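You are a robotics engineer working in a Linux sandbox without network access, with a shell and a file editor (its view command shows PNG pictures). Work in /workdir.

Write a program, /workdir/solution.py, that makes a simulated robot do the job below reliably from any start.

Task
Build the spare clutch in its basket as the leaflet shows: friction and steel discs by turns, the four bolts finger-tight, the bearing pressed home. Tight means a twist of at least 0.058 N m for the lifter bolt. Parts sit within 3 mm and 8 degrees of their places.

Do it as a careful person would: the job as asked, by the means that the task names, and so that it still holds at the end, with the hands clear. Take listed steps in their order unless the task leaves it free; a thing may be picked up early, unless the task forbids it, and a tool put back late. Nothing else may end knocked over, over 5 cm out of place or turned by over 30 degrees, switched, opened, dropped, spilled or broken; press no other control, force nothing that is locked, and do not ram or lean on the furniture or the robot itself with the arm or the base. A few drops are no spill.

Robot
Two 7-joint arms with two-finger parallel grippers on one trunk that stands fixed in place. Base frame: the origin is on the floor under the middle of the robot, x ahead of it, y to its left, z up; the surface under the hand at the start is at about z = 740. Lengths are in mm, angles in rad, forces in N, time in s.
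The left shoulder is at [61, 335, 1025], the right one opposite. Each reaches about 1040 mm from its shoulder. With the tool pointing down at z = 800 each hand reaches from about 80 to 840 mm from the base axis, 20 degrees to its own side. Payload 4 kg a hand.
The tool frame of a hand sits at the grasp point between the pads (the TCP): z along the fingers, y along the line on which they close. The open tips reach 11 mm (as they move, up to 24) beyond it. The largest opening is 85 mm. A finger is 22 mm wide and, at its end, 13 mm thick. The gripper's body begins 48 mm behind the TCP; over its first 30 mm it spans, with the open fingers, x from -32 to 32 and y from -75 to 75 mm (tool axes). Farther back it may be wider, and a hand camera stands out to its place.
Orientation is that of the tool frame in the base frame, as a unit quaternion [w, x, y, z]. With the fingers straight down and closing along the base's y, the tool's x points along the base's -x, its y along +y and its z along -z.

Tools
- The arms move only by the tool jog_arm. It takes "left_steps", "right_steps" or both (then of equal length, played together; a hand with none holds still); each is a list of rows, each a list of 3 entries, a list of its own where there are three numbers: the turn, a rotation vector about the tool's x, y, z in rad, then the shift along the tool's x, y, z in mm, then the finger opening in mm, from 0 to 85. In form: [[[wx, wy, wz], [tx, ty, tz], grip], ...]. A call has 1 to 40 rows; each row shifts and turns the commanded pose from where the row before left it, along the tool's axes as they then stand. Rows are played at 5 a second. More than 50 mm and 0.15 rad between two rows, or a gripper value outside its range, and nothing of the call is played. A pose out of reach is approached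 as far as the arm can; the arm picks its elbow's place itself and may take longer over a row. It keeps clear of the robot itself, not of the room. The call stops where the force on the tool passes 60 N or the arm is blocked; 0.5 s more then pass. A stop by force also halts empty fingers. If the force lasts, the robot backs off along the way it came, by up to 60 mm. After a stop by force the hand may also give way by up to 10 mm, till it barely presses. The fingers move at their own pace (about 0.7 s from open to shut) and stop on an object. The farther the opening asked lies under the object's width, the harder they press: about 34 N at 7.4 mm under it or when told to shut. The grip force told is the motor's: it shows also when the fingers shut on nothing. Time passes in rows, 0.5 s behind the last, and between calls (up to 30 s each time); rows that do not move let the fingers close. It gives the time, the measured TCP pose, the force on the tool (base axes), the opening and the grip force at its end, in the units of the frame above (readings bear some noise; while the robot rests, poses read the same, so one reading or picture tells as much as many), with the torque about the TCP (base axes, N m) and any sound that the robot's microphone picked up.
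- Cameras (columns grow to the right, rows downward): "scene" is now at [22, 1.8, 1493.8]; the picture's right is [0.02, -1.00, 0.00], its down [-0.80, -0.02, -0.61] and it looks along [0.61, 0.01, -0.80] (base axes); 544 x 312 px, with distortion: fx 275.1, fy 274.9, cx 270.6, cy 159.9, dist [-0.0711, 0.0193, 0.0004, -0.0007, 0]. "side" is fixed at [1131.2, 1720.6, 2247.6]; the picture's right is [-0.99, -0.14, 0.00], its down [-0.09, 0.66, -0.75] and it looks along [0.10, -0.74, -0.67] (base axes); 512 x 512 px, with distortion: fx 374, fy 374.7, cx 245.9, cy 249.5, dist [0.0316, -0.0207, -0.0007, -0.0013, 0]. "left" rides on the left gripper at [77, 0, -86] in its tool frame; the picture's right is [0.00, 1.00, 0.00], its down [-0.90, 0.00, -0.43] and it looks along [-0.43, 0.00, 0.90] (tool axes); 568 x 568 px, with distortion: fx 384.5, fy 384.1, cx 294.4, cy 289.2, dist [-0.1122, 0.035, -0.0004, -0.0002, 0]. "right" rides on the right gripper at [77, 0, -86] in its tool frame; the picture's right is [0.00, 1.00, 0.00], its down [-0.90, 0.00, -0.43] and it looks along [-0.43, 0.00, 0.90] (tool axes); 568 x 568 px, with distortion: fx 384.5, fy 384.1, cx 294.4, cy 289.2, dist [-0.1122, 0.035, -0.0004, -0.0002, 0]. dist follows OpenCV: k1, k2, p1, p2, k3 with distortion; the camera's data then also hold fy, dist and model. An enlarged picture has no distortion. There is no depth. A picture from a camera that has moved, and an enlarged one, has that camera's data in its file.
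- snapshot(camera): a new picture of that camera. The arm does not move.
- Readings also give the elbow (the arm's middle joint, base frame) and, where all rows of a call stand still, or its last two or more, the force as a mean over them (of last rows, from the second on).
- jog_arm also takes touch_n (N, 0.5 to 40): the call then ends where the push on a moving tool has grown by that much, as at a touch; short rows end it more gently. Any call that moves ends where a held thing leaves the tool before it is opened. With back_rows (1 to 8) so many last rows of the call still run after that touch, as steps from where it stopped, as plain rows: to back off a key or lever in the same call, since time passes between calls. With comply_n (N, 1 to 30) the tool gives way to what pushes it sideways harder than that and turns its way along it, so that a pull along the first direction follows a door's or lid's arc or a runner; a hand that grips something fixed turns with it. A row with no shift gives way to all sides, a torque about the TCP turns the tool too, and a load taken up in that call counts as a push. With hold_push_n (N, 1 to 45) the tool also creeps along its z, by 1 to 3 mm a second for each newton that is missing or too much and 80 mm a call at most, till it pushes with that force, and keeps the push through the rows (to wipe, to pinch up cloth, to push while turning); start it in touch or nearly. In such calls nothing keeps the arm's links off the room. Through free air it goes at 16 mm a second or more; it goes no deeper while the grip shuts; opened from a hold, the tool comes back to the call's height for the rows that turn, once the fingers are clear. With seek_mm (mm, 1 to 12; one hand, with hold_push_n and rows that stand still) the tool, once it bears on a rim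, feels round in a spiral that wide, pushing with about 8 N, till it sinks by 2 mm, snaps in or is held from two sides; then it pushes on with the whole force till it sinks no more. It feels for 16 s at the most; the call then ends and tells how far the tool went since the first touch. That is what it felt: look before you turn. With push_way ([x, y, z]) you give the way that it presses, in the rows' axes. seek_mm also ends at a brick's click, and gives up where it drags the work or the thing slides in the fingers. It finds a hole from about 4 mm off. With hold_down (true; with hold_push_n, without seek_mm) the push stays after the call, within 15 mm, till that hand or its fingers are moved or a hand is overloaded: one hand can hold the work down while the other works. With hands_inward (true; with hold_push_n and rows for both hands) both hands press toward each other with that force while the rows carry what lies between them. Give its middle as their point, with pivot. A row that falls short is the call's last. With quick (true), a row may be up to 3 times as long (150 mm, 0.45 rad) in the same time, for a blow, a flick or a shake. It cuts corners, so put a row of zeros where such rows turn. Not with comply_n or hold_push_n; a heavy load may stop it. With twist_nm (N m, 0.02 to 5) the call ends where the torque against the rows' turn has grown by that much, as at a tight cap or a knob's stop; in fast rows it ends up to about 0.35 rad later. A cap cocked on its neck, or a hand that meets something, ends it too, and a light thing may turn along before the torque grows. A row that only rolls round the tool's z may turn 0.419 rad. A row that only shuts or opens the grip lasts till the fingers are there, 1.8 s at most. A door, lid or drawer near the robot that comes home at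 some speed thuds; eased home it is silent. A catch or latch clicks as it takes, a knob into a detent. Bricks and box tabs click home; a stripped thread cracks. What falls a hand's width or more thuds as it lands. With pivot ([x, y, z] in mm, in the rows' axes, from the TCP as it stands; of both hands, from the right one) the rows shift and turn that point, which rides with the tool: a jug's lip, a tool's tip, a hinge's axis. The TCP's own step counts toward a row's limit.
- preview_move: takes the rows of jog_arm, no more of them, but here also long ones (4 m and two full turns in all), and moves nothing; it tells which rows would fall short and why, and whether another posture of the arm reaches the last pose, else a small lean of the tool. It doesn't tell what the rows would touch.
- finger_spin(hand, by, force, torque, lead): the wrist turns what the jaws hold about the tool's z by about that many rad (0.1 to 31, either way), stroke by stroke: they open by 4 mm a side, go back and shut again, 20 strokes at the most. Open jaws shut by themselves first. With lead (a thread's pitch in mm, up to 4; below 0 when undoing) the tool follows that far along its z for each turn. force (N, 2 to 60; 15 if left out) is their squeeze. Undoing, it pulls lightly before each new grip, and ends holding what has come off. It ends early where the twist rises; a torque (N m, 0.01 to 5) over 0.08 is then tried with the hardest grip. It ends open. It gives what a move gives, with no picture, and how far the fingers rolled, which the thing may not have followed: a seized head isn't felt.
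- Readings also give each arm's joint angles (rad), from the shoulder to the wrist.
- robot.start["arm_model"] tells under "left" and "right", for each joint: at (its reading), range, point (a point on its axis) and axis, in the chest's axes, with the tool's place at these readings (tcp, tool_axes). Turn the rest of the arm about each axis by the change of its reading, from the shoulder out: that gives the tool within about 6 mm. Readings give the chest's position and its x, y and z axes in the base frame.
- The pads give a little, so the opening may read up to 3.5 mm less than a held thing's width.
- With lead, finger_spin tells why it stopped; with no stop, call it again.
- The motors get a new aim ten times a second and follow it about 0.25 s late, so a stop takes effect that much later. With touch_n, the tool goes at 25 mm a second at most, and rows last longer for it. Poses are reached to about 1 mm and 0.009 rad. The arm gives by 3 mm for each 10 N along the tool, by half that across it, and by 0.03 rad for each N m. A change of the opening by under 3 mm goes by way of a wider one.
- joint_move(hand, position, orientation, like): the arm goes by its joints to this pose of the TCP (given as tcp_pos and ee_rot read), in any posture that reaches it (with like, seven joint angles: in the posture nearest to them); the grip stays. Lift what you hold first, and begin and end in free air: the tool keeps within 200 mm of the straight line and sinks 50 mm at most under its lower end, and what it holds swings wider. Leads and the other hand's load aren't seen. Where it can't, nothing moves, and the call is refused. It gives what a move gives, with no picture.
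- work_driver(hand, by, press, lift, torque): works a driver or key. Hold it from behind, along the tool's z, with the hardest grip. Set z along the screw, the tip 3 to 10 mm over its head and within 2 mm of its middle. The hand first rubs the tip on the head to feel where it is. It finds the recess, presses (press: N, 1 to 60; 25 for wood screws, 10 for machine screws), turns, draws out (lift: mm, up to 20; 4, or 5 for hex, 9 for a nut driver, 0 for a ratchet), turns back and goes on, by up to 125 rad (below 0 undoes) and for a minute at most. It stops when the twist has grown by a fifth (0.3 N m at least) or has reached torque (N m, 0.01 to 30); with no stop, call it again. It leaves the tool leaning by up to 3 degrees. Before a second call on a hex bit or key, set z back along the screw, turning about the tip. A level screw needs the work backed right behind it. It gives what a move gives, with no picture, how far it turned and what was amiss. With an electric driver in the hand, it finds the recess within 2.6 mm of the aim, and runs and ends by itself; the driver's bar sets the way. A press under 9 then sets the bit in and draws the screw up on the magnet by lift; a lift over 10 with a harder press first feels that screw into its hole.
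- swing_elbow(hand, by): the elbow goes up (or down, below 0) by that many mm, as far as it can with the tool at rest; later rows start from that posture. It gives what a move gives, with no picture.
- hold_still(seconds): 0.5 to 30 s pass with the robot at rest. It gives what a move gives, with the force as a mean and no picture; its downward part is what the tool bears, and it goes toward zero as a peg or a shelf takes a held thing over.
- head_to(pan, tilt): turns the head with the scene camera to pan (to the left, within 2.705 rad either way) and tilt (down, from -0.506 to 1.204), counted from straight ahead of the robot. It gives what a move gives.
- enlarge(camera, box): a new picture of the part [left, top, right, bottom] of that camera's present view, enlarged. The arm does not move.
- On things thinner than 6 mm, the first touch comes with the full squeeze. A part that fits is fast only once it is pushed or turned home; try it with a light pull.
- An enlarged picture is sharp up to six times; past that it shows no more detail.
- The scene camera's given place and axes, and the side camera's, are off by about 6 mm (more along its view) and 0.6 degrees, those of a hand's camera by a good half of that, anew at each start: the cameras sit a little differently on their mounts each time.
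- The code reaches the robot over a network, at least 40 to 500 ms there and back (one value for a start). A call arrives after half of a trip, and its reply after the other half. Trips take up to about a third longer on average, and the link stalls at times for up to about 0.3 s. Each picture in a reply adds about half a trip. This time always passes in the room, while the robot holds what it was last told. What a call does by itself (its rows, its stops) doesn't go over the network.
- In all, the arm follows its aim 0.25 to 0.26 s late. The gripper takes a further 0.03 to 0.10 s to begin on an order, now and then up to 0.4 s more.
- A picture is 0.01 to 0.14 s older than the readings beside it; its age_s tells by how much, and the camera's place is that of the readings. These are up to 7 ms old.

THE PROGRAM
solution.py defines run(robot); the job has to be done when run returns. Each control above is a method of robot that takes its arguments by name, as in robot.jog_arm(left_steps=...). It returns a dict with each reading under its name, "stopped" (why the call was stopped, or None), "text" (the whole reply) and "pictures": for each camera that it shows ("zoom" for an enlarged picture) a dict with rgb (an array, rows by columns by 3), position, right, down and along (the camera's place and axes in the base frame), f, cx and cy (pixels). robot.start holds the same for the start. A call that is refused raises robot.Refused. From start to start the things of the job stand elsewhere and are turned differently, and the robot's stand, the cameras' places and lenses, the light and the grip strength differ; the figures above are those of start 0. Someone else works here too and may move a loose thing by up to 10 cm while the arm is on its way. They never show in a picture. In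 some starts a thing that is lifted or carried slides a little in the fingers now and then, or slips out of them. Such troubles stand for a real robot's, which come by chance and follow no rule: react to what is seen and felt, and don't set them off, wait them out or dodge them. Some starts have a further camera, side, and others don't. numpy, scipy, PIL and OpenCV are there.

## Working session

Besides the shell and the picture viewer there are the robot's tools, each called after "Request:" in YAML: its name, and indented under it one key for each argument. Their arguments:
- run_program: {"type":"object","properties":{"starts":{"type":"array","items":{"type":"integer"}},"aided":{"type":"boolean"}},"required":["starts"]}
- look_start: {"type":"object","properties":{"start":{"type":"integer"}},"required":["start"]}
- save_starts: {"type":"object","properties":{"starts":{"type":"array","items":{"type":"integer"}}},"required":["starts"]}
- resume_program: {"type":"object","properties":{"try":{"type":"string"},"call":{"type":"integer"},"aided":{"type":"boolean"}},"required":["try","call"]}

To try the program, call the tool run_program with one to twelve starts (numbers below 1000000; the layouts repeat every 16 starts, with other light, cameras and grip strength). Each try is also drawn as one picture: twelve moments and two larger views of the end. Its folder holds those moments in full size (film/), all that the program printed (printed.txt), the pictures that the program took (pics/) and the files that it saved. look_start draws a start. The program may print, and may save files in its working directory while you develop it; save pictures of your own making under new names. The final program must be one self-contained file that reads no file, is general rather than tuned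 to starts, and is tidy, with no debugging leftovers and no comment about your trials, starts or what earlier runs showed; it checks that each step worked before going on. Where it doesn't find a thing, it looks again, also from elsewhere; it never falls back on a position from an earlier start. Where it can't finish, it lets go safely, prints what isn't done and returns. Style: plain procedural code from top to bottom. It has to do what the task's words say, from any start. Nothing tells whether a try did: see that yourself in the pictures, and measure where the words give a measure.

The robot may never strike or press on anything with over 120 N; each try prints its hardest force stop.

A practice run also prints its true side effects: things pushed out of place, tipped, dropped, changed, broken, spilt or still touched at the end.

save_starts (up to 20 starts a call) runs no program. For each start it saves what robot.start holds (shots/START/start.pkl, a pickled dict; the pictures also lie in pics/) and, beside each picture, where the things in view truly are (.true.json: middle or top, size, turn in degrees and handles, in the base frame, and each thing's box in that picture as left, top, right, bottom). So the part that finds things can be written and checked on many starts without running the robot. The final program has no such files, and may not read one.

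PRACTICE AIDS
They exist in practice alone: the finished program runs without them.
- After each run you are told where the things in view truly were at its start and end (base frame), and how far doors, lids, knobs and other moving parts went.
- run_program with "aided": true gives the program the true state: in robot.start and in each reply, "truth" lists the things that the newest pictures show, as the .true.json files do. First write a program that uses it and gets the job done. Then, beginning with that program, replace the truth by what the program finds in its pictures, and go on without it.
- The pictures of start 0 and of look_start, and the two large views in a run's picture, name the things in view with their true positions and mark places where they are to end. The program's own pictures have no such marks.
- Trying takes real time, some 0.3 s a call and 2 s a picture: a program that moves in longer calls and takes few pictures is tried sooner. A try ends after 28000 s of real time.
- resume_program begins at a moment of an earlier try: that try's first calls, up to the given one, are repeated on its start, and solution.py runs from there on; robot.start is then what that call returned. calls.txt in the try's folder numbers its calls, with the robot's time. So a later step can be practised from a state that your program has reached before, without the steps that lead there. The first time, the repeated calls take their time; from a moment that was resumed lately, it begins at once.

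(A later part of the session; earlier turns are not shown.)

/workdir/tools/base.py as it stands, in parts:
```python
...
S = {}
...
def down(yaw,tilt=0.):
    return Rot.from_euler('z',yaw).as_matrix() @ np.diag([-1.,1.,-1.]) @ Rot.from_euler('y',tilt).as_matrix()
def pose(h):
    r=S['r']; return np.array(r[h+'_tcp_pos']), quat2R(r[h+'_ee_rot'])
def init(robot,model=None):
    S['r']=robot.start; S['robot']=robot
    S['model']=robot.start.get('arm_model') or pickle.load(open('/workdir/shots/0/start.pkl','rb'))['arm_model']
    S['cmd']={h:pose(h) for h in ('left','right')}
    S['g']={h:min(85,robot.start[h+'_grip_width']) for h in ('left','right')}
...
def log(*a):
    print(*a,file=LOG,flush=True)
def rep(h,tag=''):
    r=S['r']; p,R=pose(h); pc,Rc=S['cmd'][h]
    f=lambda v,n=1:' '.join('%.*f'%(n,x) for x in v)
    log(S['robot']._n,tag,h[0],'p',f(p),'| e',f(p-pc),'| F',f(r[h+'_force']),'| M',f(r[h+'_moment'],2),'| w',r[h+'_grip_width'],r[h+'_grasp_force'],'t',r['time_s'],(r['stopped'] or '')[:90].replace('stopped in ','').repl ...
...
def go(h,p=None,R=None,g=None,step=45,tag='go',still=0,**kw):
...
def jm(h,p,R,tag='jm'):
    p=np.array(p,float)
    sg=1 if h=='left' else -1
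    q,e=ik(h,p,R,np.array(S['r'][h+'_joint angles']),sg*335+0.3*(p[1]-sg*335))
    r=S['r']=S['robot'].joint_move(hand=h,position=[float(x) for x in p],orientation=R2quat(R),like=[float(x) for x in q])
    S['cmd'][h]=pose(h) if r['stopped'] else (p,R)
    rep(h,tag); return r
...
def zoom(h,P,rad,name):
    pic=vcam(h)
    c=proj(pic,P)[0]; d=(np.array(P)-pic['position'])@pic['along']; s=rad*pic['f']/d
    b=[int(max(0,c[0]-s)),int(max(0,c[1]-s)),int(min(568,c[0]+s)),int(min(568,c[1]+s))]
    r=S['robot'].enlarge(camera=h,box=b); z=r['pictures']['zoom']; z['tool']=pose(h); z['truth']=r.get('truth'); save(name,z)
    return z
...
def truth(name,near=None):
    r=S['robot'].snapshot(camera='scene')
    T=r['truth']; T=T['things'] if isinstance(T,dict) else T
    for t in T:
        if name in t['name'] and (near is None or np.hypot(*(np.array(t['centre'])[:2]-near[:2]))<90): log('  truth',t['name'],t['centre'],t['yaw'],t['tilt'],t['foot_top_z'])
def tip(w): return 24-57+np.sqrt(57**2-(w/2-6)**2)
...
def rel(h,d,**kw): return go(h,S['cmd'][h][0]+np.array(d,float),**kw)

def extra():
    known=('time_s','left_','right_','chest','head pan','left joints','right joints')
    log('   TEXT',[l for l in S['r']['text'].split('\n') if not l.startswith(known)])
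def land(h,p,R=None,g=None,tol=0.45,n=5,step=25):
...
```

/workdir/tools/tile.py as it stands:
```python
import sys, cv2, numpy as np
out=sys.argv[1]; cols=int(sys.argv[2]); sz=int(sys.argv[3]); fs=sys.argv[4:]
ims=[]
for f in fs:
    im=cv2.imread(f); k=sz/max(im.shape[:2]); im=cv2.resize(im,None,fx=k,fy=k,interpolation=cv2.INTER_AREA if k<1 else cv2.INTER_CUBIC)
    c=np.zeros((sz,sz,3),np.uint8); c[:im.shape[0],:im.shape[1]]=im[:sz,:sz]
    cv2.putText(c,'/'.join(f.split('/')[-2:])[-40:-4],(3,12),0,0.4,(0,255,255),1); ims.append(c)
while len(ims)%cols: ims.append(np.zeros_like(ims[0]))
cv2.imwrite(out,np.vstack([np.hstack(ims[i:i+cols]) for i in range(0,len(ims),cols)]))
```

```bash
cd /workdir; R=$(ls -d runs/*|tail -1); echo $R; grep -E "truth|row|jm|fine" $R/log.txt | sed -e 's/| F.*| w/w/'; tail -2 $R/calls.txt; python3 tools/tile.py out/a.png 5 360 $R/{f1_in,s1_in,f2_in,tilted,tilted2,f3_in,c_held,c_above,c_in}.png
```

```text
runs/009_start0
4 go r p 452.2 -269.2 1061.3 | e 0.0 0.0 0.0 w 85.0 0.0 t 9.2 row 6: the arm was blocked (upper arm on something outside) 
5 go r p 452.6 -250.7 1059.4 | e 0.0 0.0 0.0 w 85.0 0.0 t 11.3 row 3: the arm was blocked (upper arm on something outside) 
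6 jm r p 484.7 -167.1 829.3 | e -0.3 -0.1 -0.4 w 85.0 0.0 t 22.5  
8   jm r p 484.6 -167.0 779.8 | e -0.4 0.0 0.1 w 78.2 0.1 t 24.8  
13   jm r p 535.6 20.3 843.9 | e 0.6 0.3 0.2 w 65.2 34.1 t 32.1  
14   fine r p 535.4 20.0 843.3 | e 0.8 0.2 -0.3 w 65.2 33.3 t 33.1  
15 go r p 535.3 20.2 818.1 | e 0.0 0.0 0.0 w 65.2 34.1 t 35.9 row 8: the force on the tool changed by as much as was asked 
  truth four-post plate [535.0, 20.0, 798.0] 1.0 0 [778.0, 818.0]
23   jm l p 684.8 49.2 771.1 | e -0.2 -0.8 4.5 w 64.7 1.6 t 48.0  
24   fine l p 685.2 49.2 770.8 | e 0.1 -1.4 7.4 w 64.7 1.3 t 49.1  
25   fine l p 685.7 49.0 770.4 | e 0.7 -2.1 10.0 w 64.7 2.1 t 50.1  
26   fine l p 686.1 49.0 769.5 | e 1.6 -2.8 11.7 w 65.1 2.4 t 51.2  
27   fine l p 686.2 49.3 768.9 | e 2.5 -3.2 13.2 w 65.1 2.4 t 52.2  
  truth friction disc [687.0, 51.0, 753.0] -56.0 0 [752.0, 755.0]
33   jm l p 534.4 19.7 816.1 | e -0.6 -0.3 -0.9 w 75.2 0.2 t 61.4  
34   fine l p 535.5 19.8 817.2 | e 0.1 -0.4 -0.4 w 75.5 0.0 t 62.5  
35   fine l p 535.4 19.7 817.1 | e 0.3 -0.7 -0.4 w 75.5 0.1 t 63.5  
36   fine l p 535.4 19.7 817.1 | e 0.6 -0.9 -0.3 w 75.5 0.0 t 64.6  
37   fine l p 534.4 19.9 817.1 | e -0.1 -0.9 -0.2 w 75.5 0.0 t 65.7  
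47   jm l p 507.7 176.5 770.5 | e 1.7 -1.5 3.1 w 65.0 1.5 t 77.3  
48   fine l p 507.5 177.2 770.3 | e 2.7 -1.9 5.1 w 65.0 1.8 t 78.3  
49   fine l p 507.1 177.7 770.1 | e 3.3 -1.9 7.0 w 64.9 2.8 t 79.9  
50   fine l p 507.0 178.1 769.8 | e 4.0 -1.7 8.6 w 65.4 3.4 t 81.0  
51   fine l p 507.1 177.5 769.8 | e 4.8 -2.3 10.3 w 65.5 3.9 t 82.0  
  truth plain steel disc [506.0, 178.0, 753.0] -91.0 0 [752.0, 754.0]
57   jm l p 535.0 20.1 817.2 | e 0.0 0.1 0.2 w 75.1 0.0 t 91.8  
67   jm l p 687.2 194.3 771.4 | e 2.2 -0.7 4.8 w 64.6 0.5 t 103.7  
68   fine l p 687.0 194.2 771.0 | e 3.5 -1.3 7.8 w 64.6 1.6 t 104.8  
69   fine l p 686.3 194.1 770.0 | e 4.2 -1.9 9.9 w 64.6 2.9 t 106.3  
70   fine l p 686.2 194.0 770.0 | e 5.1 -2.7 12.3 w 65.6 3.1 t 107.4  
71   fine l p 686.1 194.0 769.7 | e 5.8 -3.4 14.4 w 65.8 4.2 t 108.5  
  truth friction disc [684.0, 195.0, 753.0] -62.0 0 [752.0, 755.0]
77   jm l p 534.8 19.8 816.7 | e -0.2 -0.2 -0.3 w 75.1 0.1 t 117.4  
87 go l p 509.2 388.9 766.8 | e 0.0 0.0 0.0 w 64.7 0.4 t 130.8 row 5: the force on the tool changed by as much as was asked 
  truth plain steel disc [509.0, 388.0, 749.0] -80.0 9 [740.0, 758.0]
95   jm l p 534.6 19.7 817.1 | e -0.4 -0.3 0.1 w 75.6 0.0 t 140.9  
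96   fine l p 535.0 19.8 817.2 | e -0.3 -0.4 0.3 w 75.6 0.1 t 142.0  
104   jm l p 685.7 340.1 770.7 | e 0.7 0.1 4.1 w 64.1 1.3 t 152.8  
105   fine l p 685.8 340.1 770.2 | e 1.3 0.2 6.5 w 64.1 1.1 t 153.9  
106   fine l p 685.9 340.0 769.7 | e 1.9 0.1 8.6 w 64.3 2.4 t 154.9  
107   fine l p 686.1 340.0 768.8 | e 2.8 0.1 9.8 w 64.9 3.4 t 155.9  
108   fine l p 686.2 340.3 768.6 | e 3.6 0.4 11.2 w 65.2 4.7 t 156.9  
  truth friction disc [686.0, 339.0, 753.0] -68.0 0 [752.0, 755.0]
114   jm l p 535.4 20.3 817.3 | e 0.4 0.3 0.3 w 74.8 0.0 t 166.4  
115   fine l p 534.6 19.1 816.4 | e -0.1 -0.7 -0.4 w 74.8 0.0 t 167.4  
116   fine l p 534.6 19.1 816.5 | e -0.4 -1.3 -0.7 w 74.8 0.1 t 168.4  
117   fine l p 535.7 20.4 817.5 | e 0.4 -0.6 -0.1 w 74.8 0.1 t 169.5  
118   fine l p 534.2 19.4 817.2 | e -0.6 -1.4 -0.0 w 74.8 0.0 t 170.5  
127 jm r p 643.0 -123.4 836.1 | e 0.0 -0.4 0.5 w 42.5 0.0 t 183.8  
  truth clutch centre [642.0, -122.0, 849.0] 21.0 0 [837.0, 861.0]
136   jm r p 535.4 19.5 856.0 | e 0.4 -0.5 -0.6 w 26.4 34.2 t 195.0  
137   fine r p 533.8 20.5 856.3 | e -0.9 0.1 -0.7 w 26.4 33.6 t 196.1  
138   fine r p 535.3 20.7 856.0 | e -0.3 0.7 -1.2 w 26.4 33.5 t 197.1  
139   fine r p 535.3 19.5 856.8 | e -0.1 -0.0 -0.8 w 26.4 33.4 t 198.2  
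140   fine r p 535.3 20.7 857.6 | e 0.2 0.8 0.2 w 26.4 33.6 t 199.2  
  truth clutch centre [535.0, 21.0, 834.0] 0.0 0 [822.0, 846.0]
  truth clutch centre [535.0, 20.0, 795.0] 0.0 0 [783.0, 807.0]
  truth four-post plate [535.0, 20.0, 798.0] 0.0 0 [778.0, 818.0]
  truth clutch centre [535.0, 20.0, 795.0] 0.0 0 [783.0, 807.0]
146 207.1 s snapshot
147 207.6 s enlarge
```

View /workdir/out/a.png

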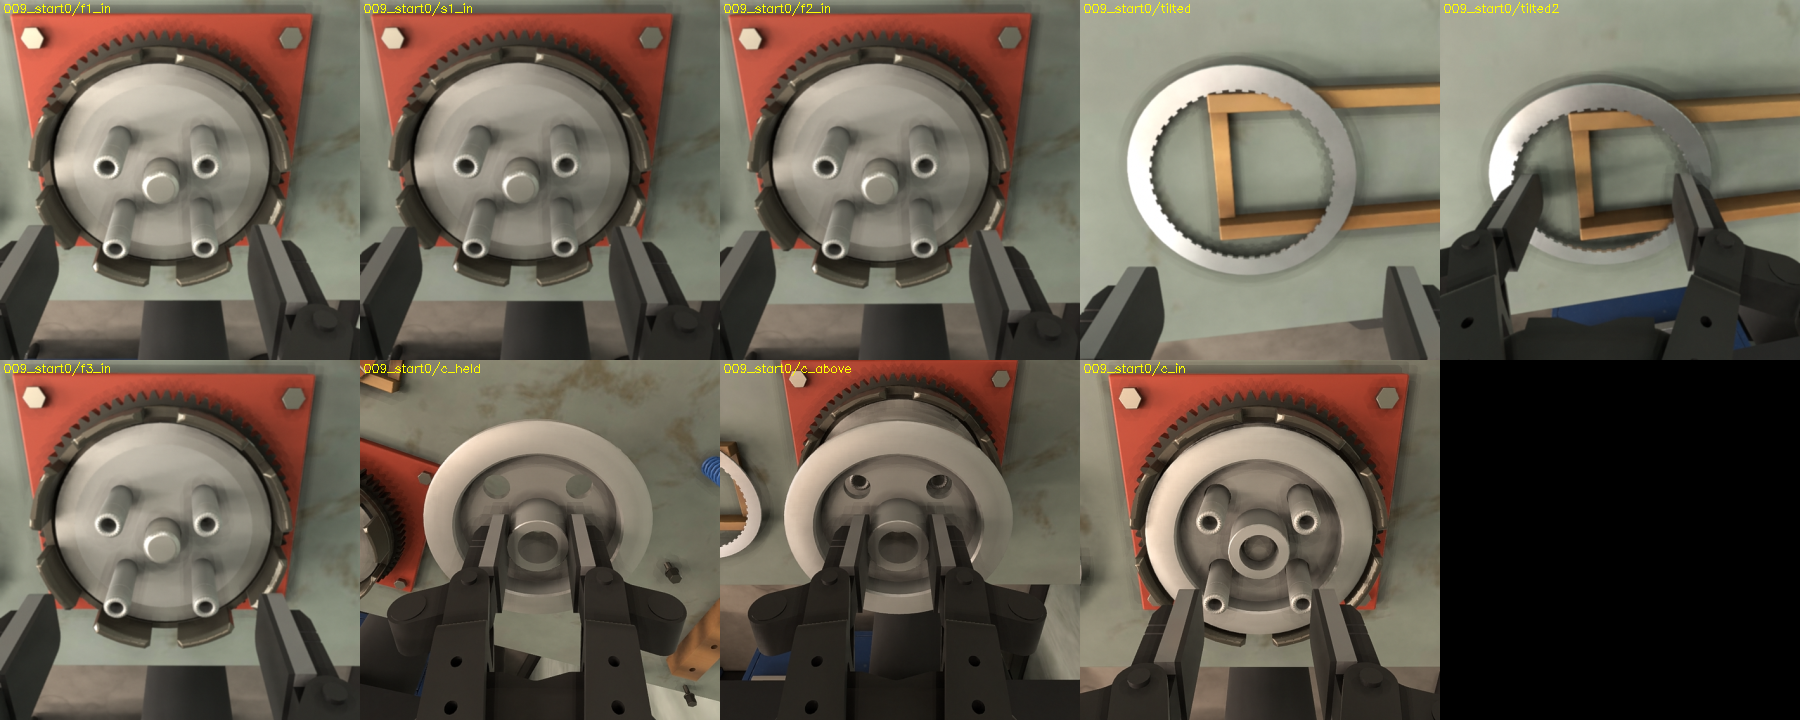

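```bash
cd /workdir; sed -n 15,20p runs/009_start0/calls.txt; cat tools/base.py > solution.py; cat >> solution.py <<'E'
B=np.array([535,20,0.]); D=np.radians
def disc(name,P,yaw,tag,zs,zt=748,G=66):
    h='left'
    P=np.array([*P,0.]); z=zt+tip(58)
    jm(h,P+[0,0,z+85],down(D(yaw)))
    go(h,P+[0,0,z+8],step=30,g=50); land(h,P+[0,0,z],n=1)
    go(h,g=G)
    go(h,P+[0,0,z+85],step=25); truth(name,P)
    zoom(h,pose(h)[0]+[0,0,-15],80,tag+'_held')
    jm(h,B+[0,0,z+85],down(D(180)))
    land(h,B+[0,0,819],n=2); truth(name,B)
    go(h,B+[0,0,783+tip(54)+0.5+zs],step=3,touch_n=4); truth(name,B)
    go(h,g=52); rel(h,[0,0,60]); truth(name,B)
    zoom(h,B+[0,0,790],80,tag+'_in')
def run(robot):
    init(robot)
    disc('fric',[685,50],180-11,'f1',0)
    disc('steel',[506,178],180,'s1',0,750,70)
    disc('fric',[685,195],180-17,'f2',2,748,70)
    h='left'; P=np.array([509,388,749.]); Rt=Rot.from_euler('x',D(-9)).as_matrix(); n=Rt[:,2]
    jm(h,P+[0,0,105],Rt@down(D(180)))
    go(h,P+n*(tip(50)+8),step=30,g=50); go(h,P+n*(tip(56)-4),step=3,touch_n=4)
    zoom(h,P,80,'tilted2')
    go(h,g=66); rel(h,[0,0,90],step=25); truth('steel',P)
    jm(h,B+[0,0,852],down(D(180))); truth('steel',B)
    land(h,B+[0,0,819],n=2); go(h,B+[0,0,783+tip(54)+4],step=3,touch_n=4); go(h,g=52); rel(h,[0,0,60]); truth('steel',B)
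    disc('fric',[685,340],180-23,'f3',6,748,63)
    go('left',[480,300,950])
    h='right'
    P=np.array([643,-123,0.]); z=764-12+tip(26)
    jm(h,P+[0,0,z+60],down(D(201)))
    go(h,P+[0,0,z+10],g=42); land(h,P+[0,0,z],n=1); go(h,g=0); go(h,P+[0,0,z+95],step=25); truth('centre')
    jm(h,B+[0,0,z+95],down(D(180))); land(h,B+[0,0,z+81],n=1); truth('centre')
    rel(h,[0,0,-42],step=4,touch_n=8); truth('centre')
    go(h,g=36); rel(h,[0,0,60]); truth('',B)
    zoom(h,B+[0,0,790],80,'c_in')
E
```

```text
15 37.1 s jog_arm
16 38.4 s jog_arm
17 38.7 s snapshot
18 41.1 s jog_arm
19 44.3 s jog_arm
20 45.9 s jog_arm
```

Request:
resume_program:
  try: "009_start0"
  call: 18
  aided: true

```text
start 0: the program ran to its end; ended at 196 s after 105 calls; force stops 0; side effects: none; picture: runs/010_start0/film.png
truly, at the start (base frame, mm): four-post plate middle [485.0, -167.0, 760.0], turned -17.0 degrees; friction disc middle [685.0, 340.0, 753.0], turned -68.0 degrees; plain steel disc middle [509.0, 388.0, 749.0], turned -80.0 degrees; friction disc middle [685.0, 195.0, 753.0], turned -62.0 degrees; plain steel disc middle [506.0, 178.0, 753.0], turned -91.0 degrees; friction disc middle [685.0, 50.0, 753.0], turned -56.0 degrees; clutch centre middle [643.0, -123.0, 752.0], turned 21.0 degrees; lifter plate middle [786.0, -278.0, 744.0], turned -130.0 degrees; clutch spring middle [492.0, -268.0, 756.0], turned -57.0 degrees; clutch spring middle [682.0, -256.0, 756.0], turned 116.0 degrees; clutch spring middle [434.0, -307.0, 756.0], turned 55.0 degrees; clutch spring middle [707.0, -407.0, 756.0], turned 109.0 degrees; lifter bolt middle [424.0, -397.0, 751.0], turned 94.0 degrees; lifter bolt middle [506.0, -428.0, 751.0], turned 153.0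 degrees; lifter bolt middle [640.0, -391.0, 751.0], turned 147.0 degrees; lifter bolt middle [582.0, -275.0, 751.0], turned 125.0 degrees
truly, at the end (base frame, mm): four-post plate middle [535.0, 20.0, 798.0], turned 0.0 degrees; friction disc middle [535.0, 20.0, 790.0], turned -45.0 degrees; plain steel disc middle [509.0, 388.0, 749.0], turned -80.0 degrees; friction disc middle [536.0, 20.0, 787.0], turned -45.0 degrees; plain steel disc middle [506.0, 178.0, 753.0], turned -91.0 degrees; friction disc middle [535.0, 20.0, 784.0], turned -45.0 degrees; clutch centre middle [535.0, 20.0, 795.0], turned 0.0 degrees; lifter plate middle [786.0, -278.0, 744.0], turned -130.0 degrees; clutch spring middle [492.0, -268.0, 756.0], turned -57.0 degrees; clutch spring middle [682.0, -256.0, 756.0], turned 116.0 degrees; clutch spring middle [434.0, -307.0, 756.0], turned 55.0 degrees; clutch spring middle [707.0, -407.0, 756.0], turned 109.0 degrees; orange ball bearing middle [692.0, -335.0, 744.0], turned 106.0 degrees; clutch leaflet middle [874.0, 20.0, 873.0], turned -90.0 degrees
```

```bash
cd /workdir; R=$(ls -d runs/*|tail -1); echo $R; grep -E "truth|row|  jm|fine" $R/log.txt | sed -e 's/| F.*| w/w/'; tail -2 $R/calls.txt; python3 tools/tile.py out/a.png 5 360 $R/{f1_held,f1_in,s1_held,s1_in,f2_held,f2_in,tilted2,f3_held,f3_in,c_in}.png
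```

```text
runs/010_start0
5   jm l p 684.9 50.7 767.6 | e -0.1 0.7 0.4 w 50.4 0.0 t 50.6  
  truth friction disc [684.0, 49.0, 839.0] -56.0 0 [837.0, 841.0]
  truth friction disc [535.0, 21.0, 805.0] -45.0 0 [803.0, 807.0]
  truth friction disc [535.0, 20.0, 791.0] -45.0 0 [789.0, 792.0]
  truth friction disc [535.0, 20.0, 784.0] -45.0 0 [783.0, 786.0]
22   jm l p 505.9 177.6 769.3 | e -0.1 -0.4 0.1 w 50.4 0.0 t 72.2  
  truth plain steel disc [506.0, 178.0, 753.0] -91.0 0 [752.0, 754.0]
29   jm l p 534.7 20.4 819.2 | e -0.3 0.4 0.2 w 70.6 0.1 t 81.9  
30   fine l p 535.6 19.2 818.4 | e 0.4 -0.5 -0.5 w 70.6 0.1 t 83.0  
41   jm l p 685.1 194.9 767.0 | e 0.1 -0.1 -0.2 w 49.8 0.0 t 97.5  
  truth friction disc [686.0, 194.0, 841.0] -62.0 0 [840.0, 843.0]
48   jm l p 534.6 20.1 819.0 | e -0.4 0.1 0.0 w 69.8 0.1 t 108.3  
  truth friction disc [535.0, 20.0, 808.0] -45.0 0 [806.0, 810.0]
  truth friction disc [535.0, 20.0, 784.0] -45.0 0 [783.0, 786.0]
  truth friction disc [535.0, 19.0, 794.0] -45.0 0 [792.0, 796.0]
  truth friction disc [535.0, 20.0, 784.0] -45.0 0 [783.0, 786.0]
  truth friction disc [536.0, 20.0, 787.0] -45.0 0 [786.0, 789.0]
  truth friction disc [535.0, 20.0, 784.0] -45.0 0 [783.0, 786.0]
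58 go l p 508.9 390.5 765.9 | e 0.0 0.0 0.0 w 50.4 0.0 t 124.0 row 5: the force on the tool changed by as much as was asked 
  truth plain steel disc [509.0, 388.0, 749.0] -80.0 9 [740.0, 758.0]
66   jm l p 535.1 19.6 819.3 | e 0.1 -0.4 0.3 w 66.4 0.1 t 136.5  
74   jm l p 685.0 339.9 767.6 | e 0.0 -0.1 0.4 w 51.0 0.1 t 150.4  
  truth friction disc [684.0, 340.0, 839.0] -68.0 0 [837.0, 840.0]
81   jm l p 534.6 19.9 818.8 | e -0.4 -0.1 -0.2 w 63.1 0.1 t 161.9  
  truth friction disc [535.0, 20.0, 805.0] -45.0 0 [804.0, 807.0]
  truth friction disc [536.0, 20.0, 787.0] -45.0 0 [786.0, 789.0]
  truth friction disc [535.0, 20.0, 784.0] -45.0 0 [783.0, 786.0]
  truth friction disc [535.0, 20.0, 796.0] -45.0 0 [794.0, 797.0]
  truth friction disc [536.0, 20.0, 787.0] -45.0 0 [786.0, 789.0]
  truth friction disc [535.0, 20.0, 784.0] -45.0 0 [783.0, 786.0]
  truth friction disc [535.0, 20.0, 790.0] -45.0 0 [789.0, 792.0]
  truth friction disc [536.0, 20.0, 787.0] -45.0 0 [786.0, 789.0]
  truth friction disc [535.0, 20.0, 784.0] -45.0 0 [783.0, 786.0]
93   jm r p 643.0 -122.5 775.7 | e 0.0 0.5 0.1 w 42.3 0.1 t 177.6  
  truth clutch centre [642.0, -123.0, 846.0] 21.0 0 [834.0, 858.0]
99   jm r p 534.8 19.4 856.6 | e -0.2 -0.6 0.0 w 26.9 33.7 t 187.5  
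  truth clutch centre [534.0, 20.0, 833.0] 0.0 0 [821.0, 845.0]
  truth clutch centre [535.0, 20.0, 795.0] 0.0 0 [783.0, 807.0]
  truth four-post plate [535.0, 20.0, 798.0] 0.0 0 [778.0, 818.0]
  truth friction disc [535.0, 20.0, 790.0] -45.0 0 [789.0, 792.0]
  truth friction disc [536.0, 20.0, 787.0] -45.0 0 [786.0, 789.0]
  truth friction disc [535.0, 20.0, 784.0] -45.0 0 [783.0, 786.0]
  truth clutch centre [535.0, 20.0, 795.0] 0.0 0 [783.0, 807.0]
122 194.9 s snapshot
123 195.5 s enlarge
```

View /workdir/out/a.png

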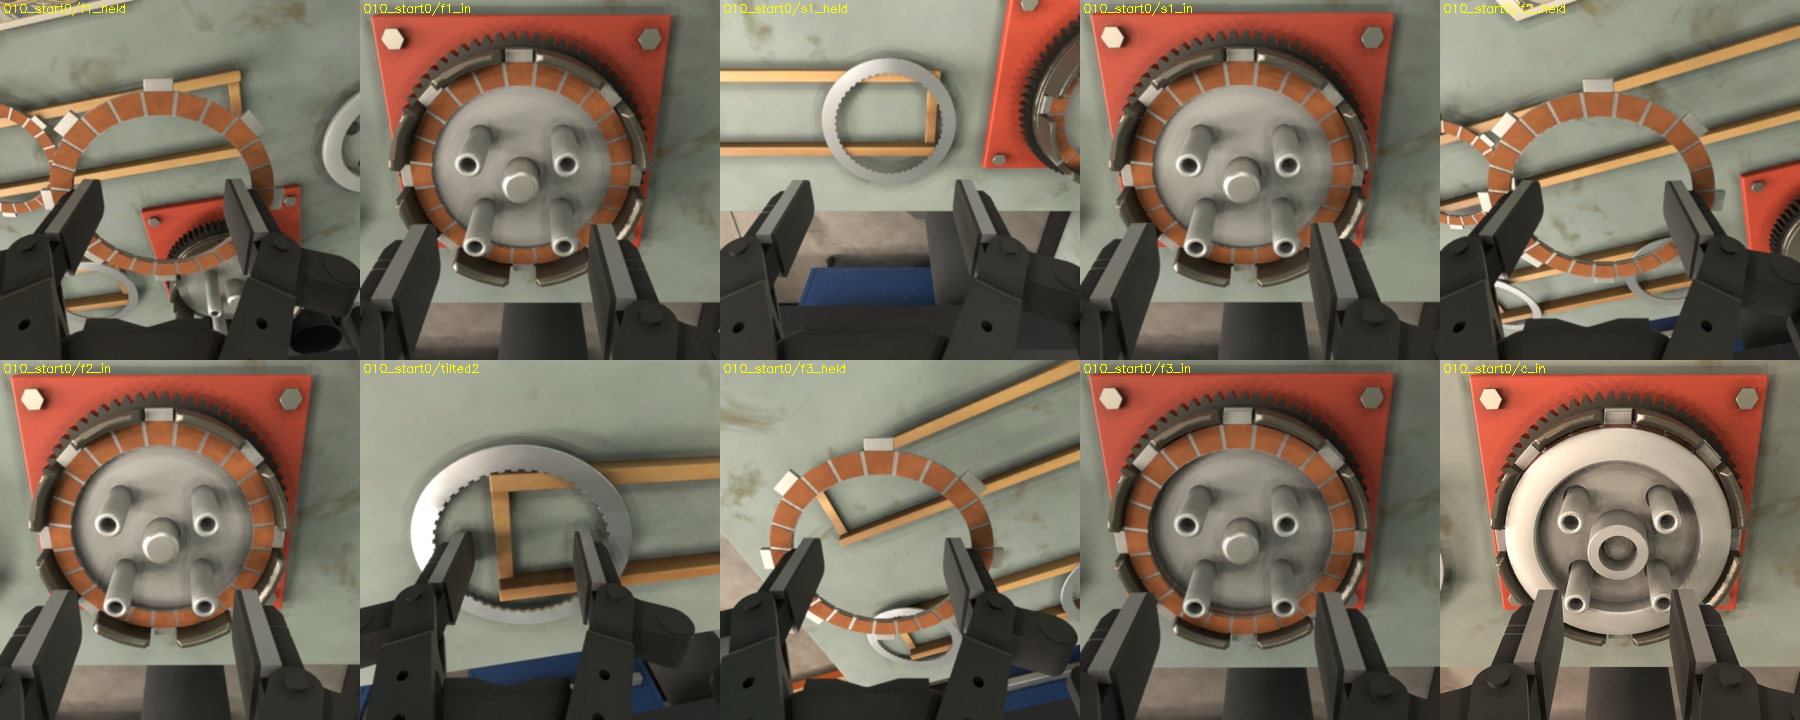

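```bash
cd /workdir; cat tools/base.py > solution.py; cat >> solution.py <<'E'
B=np.array([535,20,0.]); D=np.radians
def last(name):
    T=S['robot'].snapshot(camera='scene')['truth']; T=T['things'] if isinstance(T,dict) else T
    c=[t for t in T if name in t['name'] and t['centre'][2]>770]
    t=max(c,key=lambda t:t['centre'][2]) if c else None
    log('  truth',t and (t['name'],t['centre'],t['yaw'],t['tilt'],t['foot_top_z']))
def disc(name,P,Rd,ang,tag,off,zend,tilt=0):
    h='left'; r=49.8 if name=='fric' else 46.8; w=16.4 if name=='fric' else 12.5
    P=np.array(P,float); R=Rd@down(D(ang+90)); u=-R[:,1]; n=-R[:,2]
    G=P+u*r+n*(tip(w)-2.2)
    jm(h,G+[0,0,70],R)
    go(h,G+n*8,step=30,g=w+12); land(h,G,n=1)
    go(h,g=0)
    go(h,G+[0,0,90],step=25); last(name)
    zoom(h,pose(h)[0]-u*r-n*20,75,tag+'_held')
    Rt=Rot.from_euler('x',D(tilt)).as_matrix()
    G=B+[0,r,tip(w)-2.2]+np.array([*off,0]); R=Rt@down(D(180))
    jm(h,G+[0,0,838],R)
    land(h,G+[0,0,810],n=2); last(name)
    go(h,G+[0,0,zend],step=3,touch_n=4); last(name)
    go(h,g=w+6); rel(h,[0,0,60]); last(name)
    zoom(h,B+[0,0,790],80,tag+'_in')
def run(robot):
    init(robot); I=np.eye(3)
    disc('fric',[685,50,753.5],I,79,'f1',[0,0.7],786)
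    disc('steel',[506,178,752.8],I,90,'s1',[0.7,0.7],790)
    disc('fric',[685,195,753.5],I,73,'f2',[0.7,0],790)
    Rt=Rot.from_euler('x',D(-9)).as_matrix()
    disc('steel',[509,388,749],Rt,270,'s2',[0,-0.7],792)
    disc('fric',[685,340,753.5],I,67,'f3',[0,0.3],794)
    go('left',[480,300,950])
    h='right'
    P=np.array([643,-123,0.]); z=764-12+tip(26)
    jm(h,P+[0,0,z+60],down(D(201)))
    go(h,P+[0,0,z+10],g=42); land(h,P+[0,0,z],n=1); go(h,g=0); go(h,P+[0,0,z+95],step=25)
    jm(h,B+[0,0,z+95],down(D(180))); land(h,B+[0,0,z+81],n=1)
    rel(h,[0,0,-42],step=4,touch_n=8)
    go(h,g=36); rel(h,[0,0,60]); truth('',B)
    zoom(h,B+[0,0,790],80,'c_in')
E
```

```text
(no output)
```

Request:
resume_program:
  try: "009_start0"
  call: 18
  aided: true

```text
start 0: the program ran to its end; ended at 206 s after 105 calls; force stops 0; side effects: none; picture: runs/011_start0/film.png
truly, at the start (base frame, mm): four-post plate middle [485.0, -167.0, 760.0], turned -17.0 degrees; friction disc middle [685.0, 340.0, 753.0], turned -68.0 degrees; plain steel disc middle [509.0, 388.0, 749.0], turned -80.0 degrees; friction disc middle [685.0, 195.0, 753.0], turned -62.0 degrees; plain steel disc middle [506.0, 178.0, 753.0], turned -91.0 degrees; friction disc middle [685.0, 50.0, 753.0], turned -56.0 degrees; clutch centre middle [643.0, -123.0, 752.0], turned 21.0 degrees; lifter plate middle [786.0, -278.0, 744.0], turned -130.0 degrees; clutch spring middle [492.0, -268.0, 756.0], turned -57.0 degrees; clutch spring middle [682.0, -256.0, 756.0], turned 116.0 degrees; clutch spring middle [434.0, -307.0, 756.0], turned 55.0 degrees; clutch spring middle [707.0, -407.0, 756.0], turned 109.0 degrees; lifter bolt middle [424.0, -397.0, 751.0], turned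 94.0 degrees; lifter bolt middle [506.0, -428.0, 751.0], turned 153.0 degrees; lifter bolt middle [640.0, -391.0, 751.0], turned 147.0 degrees; lifter bolt middle [582.0, -275.0, 751.0], turned 125.0 degrees
truly, at the end (base frame, mm): four-post plate middle [535.0, 20.0, 798.0], turned 0.0 degrees; friction disc middle [535.0, 20.0, 793.0], turned -45.0 degrees; plain steel disc middle [534.0, 19.0, 791.0], turned 100.0 degrees; friction disc middle [535.0, 20.0, 789.0], turned -45.0 degrees; plain steel disc middle [536.0, 20.0, 787.0], turned -91.0 degrees; friction disc middle [535.0, 21.0, 784.0], turned -45.0 degrees; clutch centre middle [535.0, 20.0, 796.0], turned 0.0 degrees; lifter plate middle [786.0, -278.0, 744.0], turned -130.0 degrees; clutch spring middle [492.0, -268.0, 756.0], turned -57.0 degrees; clutch spring middle [682.0, -256.0, 756.0], turned 116.0 degrees; clutch spring middle [434.0, -307.0, 756.0], turned 55.0 degrees; clutch spring middle [707.0, -407.0, 756.0], turned 109.0 degrees; orange ball bearing middle [692.0, -335.0, 744.0], turned 106.0 degrees; clutch leaflet middle [874.0, 20.0, 873.0], turned -90.0 degrees
```

```bash
cd /workdir; R=$(ls -d runs/*|tail -1); echo $R; grep -E "truth|row|  jm|fine" $R/log.txt | sed -e 's/| F.*| w/w/'; tail -2 $R/calls.txt; python3 tools/tile.py out/a.png 5 360 $R/{f1_held,f1_in,s1_held,s1_in,f2_held,f2_in,s2_held,s2_in,f3_in,c_in}.png
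```

```text
runs/011_start0
5   jm l p 694.0 98.7 775.7 | e -0.5 -0.2 0.4 w 28.8 0.1 t 49.8  
  truth ('friction disc', [685.0, 49.0, 844.0], -56.0, 0, [842.0, 845.0])
12   jm l p 535.4 70.7 831.9 | e 0.4 0.2 0.1 w 14.8 33.8 t 59.9  
  truth ('friction disc', [536.0, 20.0, 810.0], -45.0, 0, [808.0, 812.0])
  truth ('friction disc', [535.0, 21.0, 786.0], -45.0, 0, [784.0, 788.0])
  truth ('friction disc', [535.0, 21.0, 784.0], -45.0, 0, [783.0, 786.0])
23   jm l p 505.8 225.3 774.6 | e -0.2 0.5 0.0 w 25.2 0.1 t 73.7  
  truth ('plain steel disc', [505.0, 177.0, 844.0], -92.0, 0, [843.0, 845.0])
30   jm l p 535.7 67.9 831.7 | e 0.0 0.4 -0.1 w 11.1 33.9 t 84.2  
  truth ('plain steel disc', [536.0, 20.0, 810.0], -91.0, 0, [809.0, 811.0])
32 go l p 536.1 66.8 823.0 | e 0.0 0.0 0.0 w 11.1 34.0 t 86.7 row 6: the force on the tool changed by as much as was asked 
  truth ('plain steel disc', [536.0, 19.0, 801.0], -91.0, 0, [800.0, 802.0])
  truth ('plain steel disc', [536.0, 20.0, 787.0], -92.0, 0, [786.0, 788.0])
41   jm l p 699.7 243.1 775.5 | e 0.1 0.5 0.2 w 28.5 0.5 t 98.6  
  truth ('friction disc', [685.0, 194.0, 842.0], -62.0, 0, [840.0, 844.0])
48   jm l p 535.8 69.5 832.0 | e 0.1 -0.3 0.2 w 14.8 33.8 t 109.4  
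  truth ('friction disc', [536.0, 19.0, 809.0], -45.0, 0, [807.0, 811.0])
50 go l p 536.4 69.6 822.9 | e 0.0 0.0 0.0 w 0.0 24.7 t 112.0 row 5: the force on the tool changed by as much as was asked 
  truth ('friction disc', [536.0, 20.0, 789.0], -45.0, 0, [788.0, 791.0])
  truth ('friction disc', [536.0, 20.0, 789.0], -45.0, 0, [788.0, 791.0])
59   jm l p 508.8 345.1 777.4 | e -0.2 -0.1 -0.5 w 24.4 0.1 t 128.1  
  truth ('plain steel disc', [509.0, 388.0, 838.0], -80.0, 9, [829.0, 848.0])
66   jm l p 534.3 65.5 831.6 | e -0.7 -0.6 -0.2 w 10.6 34.3 t 142.4  
67   fine l p 535.7 66.0 831.9 | e 0.2 -0.5 -0.0 w 10.6 33.6 t 143.5  
  truth ('plain steel disc', [536.0, 18.0, 810.0], 100.0, 2, [807.0, 813.0])
69 go l p 534.8 66.6 823.3 | e 0.0 0.0 0.0 w 10.6 33.3 t 146.0 row 6: the force on the tool changed by as much as was asked 
  truth ('plain steel disc', [535.0, 19.0, 802.0], 100.0, 2, [799.0, 805.0])
  truth ('plain steel disc', [534.0, 19.0, 791.0], 100.0, 0, [790.0, 792.0])
78   jm l p 704.7 386.0 775.9 | e 0.2 0.2 0.6 w 28.1 0.0 t 159.4  
  truth ('friction disc', [684.0, 339.0, 842.0], -68.0, 0, [841.0, 844.0])
85   jm l p 535.2 70.6 832.4 | e 0.2 0.5 0.6 w 14.8 33.8 t 171.3  
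86   fine l p 535.0 70.5 830.8 | e 0.1 0.8 -0.5 w 14.8 34.0 t 172.3  
  truth ('friction disc', [535.0, 20.0, 809.0], -45.0, 1, [806.0, 811.0])
88 go l p 534.0 69.8 823.0 | e 0.0 0.0 0.0 w 14.8 33.5 t 174.8 row 6: the force on the tool changed by as much as was asked 
  truth ('friction disc', [533.0, 19.0, 801.0], -45.0, 1, [798.0, 803.0])
  truth ('friction disc', [535.0, 20.0, 793.0], -45.0, 0, [792.0, 795.0])
  truth four-post plate [535.0, 20.0, 798.0] 0.0 0 [778.0, 818.0]
  truth friction disc [535.0, 20.0, 793.0] -45.0 0 [792.0, 795.0]
  truth plain steel disc [534.0, 19.0, 791.0] 100.0 0 [790.0, 792.0]
  truth friction disc [535.0, 20.0, 789.0] -45.0 0 [787.0, 790.0]
  truth plain steel disc [536.0, 20.0, 787.0] -91.0 0 [786.0, 787.0]
  truth friction disc [535.0, 21.0, 784.0] -45.0 0 [783.0, 786.0]
  truth clutch centre [535.0, 20.0, 796.0] 0.0 0 [784.0, 808.0]
122 204.9 s snapshot
123 205.4 s enlarge
```

View /workdir/out/a.png

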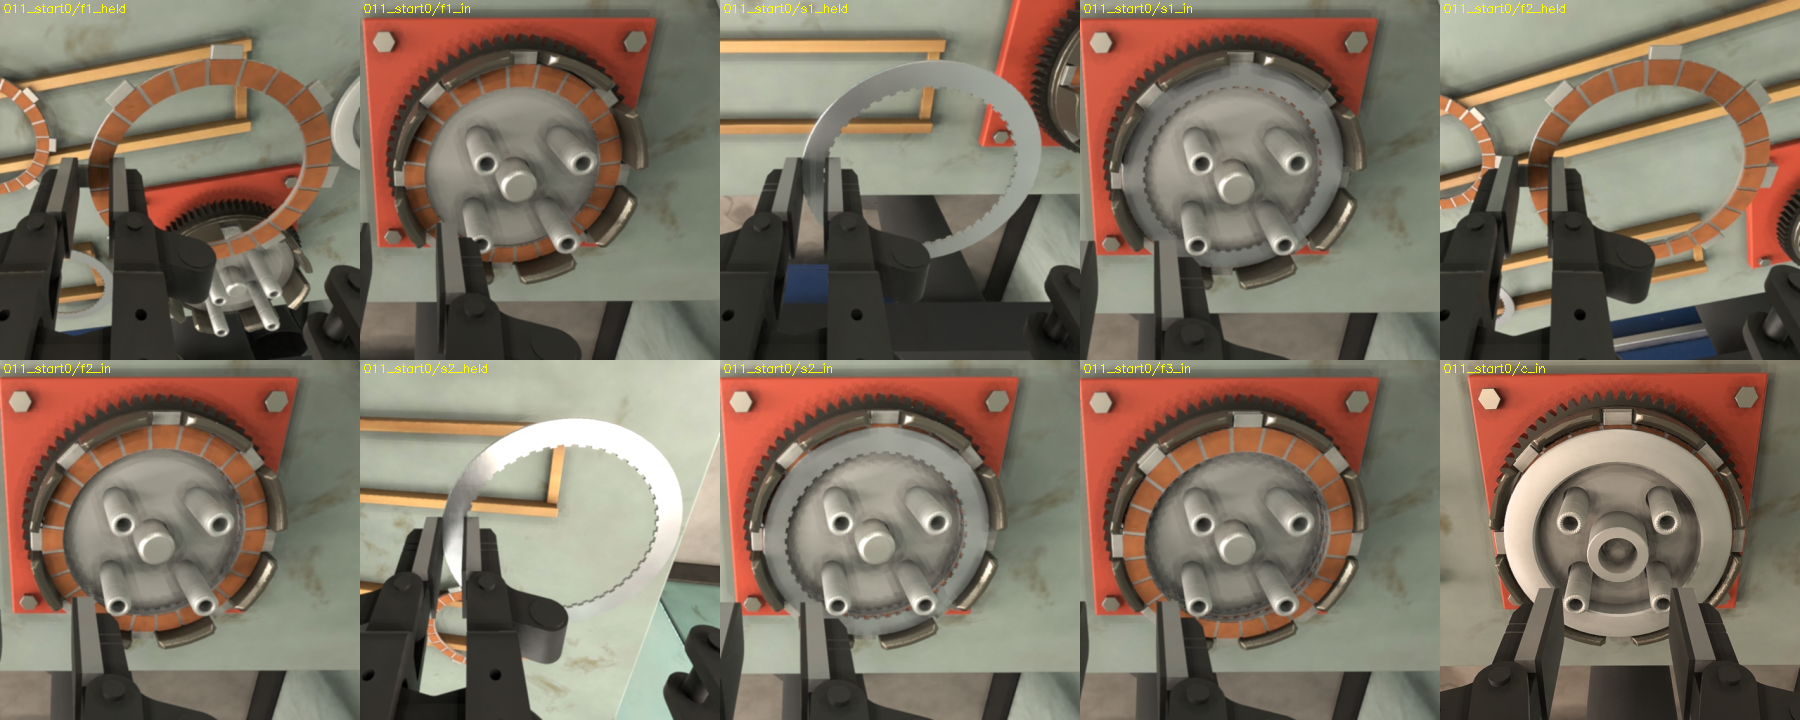

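```bash
cd /workdir; cat tools/base.py > solution.py; cat >> solution.py <<'E'
B=np.array([535,20,0.]); D=np.radians
def last(name,P):
    T=S['robot'].snapshot(camera='right')['truth']; T=T['things'] if isinstance(T,dict) else T
    c=[t for t in T if name in t['name']]
    t=min(c,key=lambda t:np.hypot(*(np.array(t['centre'])-P)[:2])) if c else None
    log('  truth',t and {k:v for k,v in t.items() if k not in ('size','box')})
def run(robot):
    init(robot); h='right'; a=19.09
    for i,(P,off) in enumerate([([492,-268],[0,0]),([682,-256],[1,0]),([434,-307],[0,1.5]),([707,-407],[0,0])]):
        P=np.array([*P,0.]); z=772-10+tip(18); R=down(D(180))
        jm(h,P+[0,0,880],R)
        go(h,P+[0,0,z+12],g=34); land(h,P+[0,0,z],n=1); go(h,g=8); go(h,P+[0,0,880],step=25)
        if i==0: zoom(h,pose(h)[0]+[0,0,-28],30,'sp_held')
        Q=B+[a*(1,1,-1,-1)[i],a*(1,-1,1,-1)[i],0]+[*off,0]
        jm(h,Q+[0,0,880],R); land(h,Q+[0,0,z+82],n=1)
        go(h,Q+[0,0,z+44],step=4,touch_n=5); last('spring',Q)
        go(h,g=24); go(h,Q+[0,0,880]); last('spring',Q)
    zoom(h,B+[0,0,810],50,'sp_in')
    P=np.array([786,-278,0.]); z=742+tip(52)
    R=down(D(230))
    jm(h,P+[-20,0,860],R); go(h,P+[0,0,z+12],g=66); land(h,P+[0,0,z],n=1); go(h,g=0); go(h,P+[-20,0,865],step=25); last('lifter plate',P)
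    zoom(h,pose(h)[0]+[0,0,-20],45,'l_held')
    jm(h,B+[0,0,865],down(D(180))); land(h,B+[0,0,z+85],n=2); last('lifter plate',B)
    rel(h,[0,0,-15],step=3,touch_n=5); last('lifter plate',B)
    go(h,g=62); rel(h,[0,0,50]); last('lifter plate',B)
    zoom(h,B+[0,0,820],45,'l_in')
    P=np.array([582,-275,0.]); z=753.5+tip(10); R=down(D(185))
    jm(h,P+[0,0,880],R); go(h,P+[0,0,z+14],g=26); land(h,P+[0,0,z],n=2); go(h,g=0); go(h,P+[0,0,880],step=25); last('bolt',P)
    zoom(h,pose(h)[0]+[0,0,-27],22,'b_held')
    Q=B+[a,a,0]
    jm(h,Q+[0,0,880],R); land(h,Q+[0,0,z+88],n=3); last('bolt',Q)
    zoom(h,pose(h)[0]+[0,0,-35],25,'b_above')
    rel(h,[0,0,-15],step=2,touch_n=4); last('bolt',Q); extra()
    zoom(h,pose(h)[0]+[0,0,-30],25,'b_in')
    for i in range(2):
        S['r']=robot.finger_spin(hand=h,by=31,lead=1.0,torque=0.08); S['cmd'][h]=pose(h); rep(h,'spin'); extra(); last('bolt',Q)
        log([k for k in S['r']])
    rel(h,[0,0,40],g=20); zoom(h,B+[0,0,820],45,'b_done')
E
```

```text
(no output)
```

Request:
resume_program:
  try: "011_start0"
  call: 123
  aided: true

```text
start 0: the program ran to its end; ended at 497 s after 98 calls; force stops 0; side effects: none; picture: runs/012_start0/film.png
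truly, at the start (base frame, mm): four-post plate middle [485.0, -167.0, 760.0], turned -17.0 degrees; friction disc middle [685.0, 340.0, 753.0], turned -68.0 degrees; plain steel disc middle [509.0, 388.0, 749.0], turned -80.0 degrees; friction disc middle [685.0, 195.0, 753.0], turned -62.0 degrees; plain steel disc middle [506.0, 178.0, 753.0], turned -91.0 degrees; friction disc middle [685.0, 50.0, 753.0], turned -56.0 degrees; clutch centre middle [643.0, -123.0, 752.0], turned 21.0 degrees; lifter plate middle [786.0, -278.0, 744.0], turned -130.0 degrees; clutch spring middle [492.0, -268.0, 756.0], turned -57.0 degrees; clutch spring middle [682.0, -256.0, 756.0], turned 116.0 degrees; clutch spring middle [434.0, -307.0, 756.0], turned 55.0 degrees; clutch spring middle [707.0, -407.0, 756.0], turned 109.0 degrees; lifter bolt middle [424.0, -397.0, 751.0], turned 94.0 degrees; lifter bolt middle [506.0, -428.0, 751.0], turned 153.0 degrees; lifter bolt middle [640.0, -391.0, 751.0], turned 147.0 degrees; lifter bolt middle [582.0, -275.0, 751.0], turned 125.0 degrees
truly, at the end (base frame, mm): four-post plate middle [535.0, 20.0, 798.0], turned 2.0 degrees; friction disc middle [708.0, 331.0, 753.0], turned -43.0 degrees; plain steel disc middle [586.0, 311.0, 748.0], turned -160.0 degrees; friction disc middle [535.0, 20.0, 789.0], turned -44.0 degrees; plain steel disc middle [534.0, 20.0, 787.0], turned -90.0 degrees; friction disc middle [535.0, 20.0, 784.0], turned -44.0 degrees; clutch centre middle [535.0, 20.0, 795.0], turned 2.0 degrees; lifter plate middle [535.0, 20.0, 819.0], turned -178.0 degrees; clutch spring middle [555.0, 2.0, 803.0], turned 118.0 degrees; clutch spring middle [515.0, 39.0, 803.0], turned 57.0 degrees; clutch spring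 middle [517.0, 1.0, 803.0], turned 110.0 degrees; lifter bolt middle [553.0, 40.0, 822.0], turned 154.0 degrees; orange ball bearing middle [692.0, -335.0, 744.0], turned 106.0 degrees; clutch leaflet middle [874.0, 20.0, 873.0], turned -90.0 degrees
```

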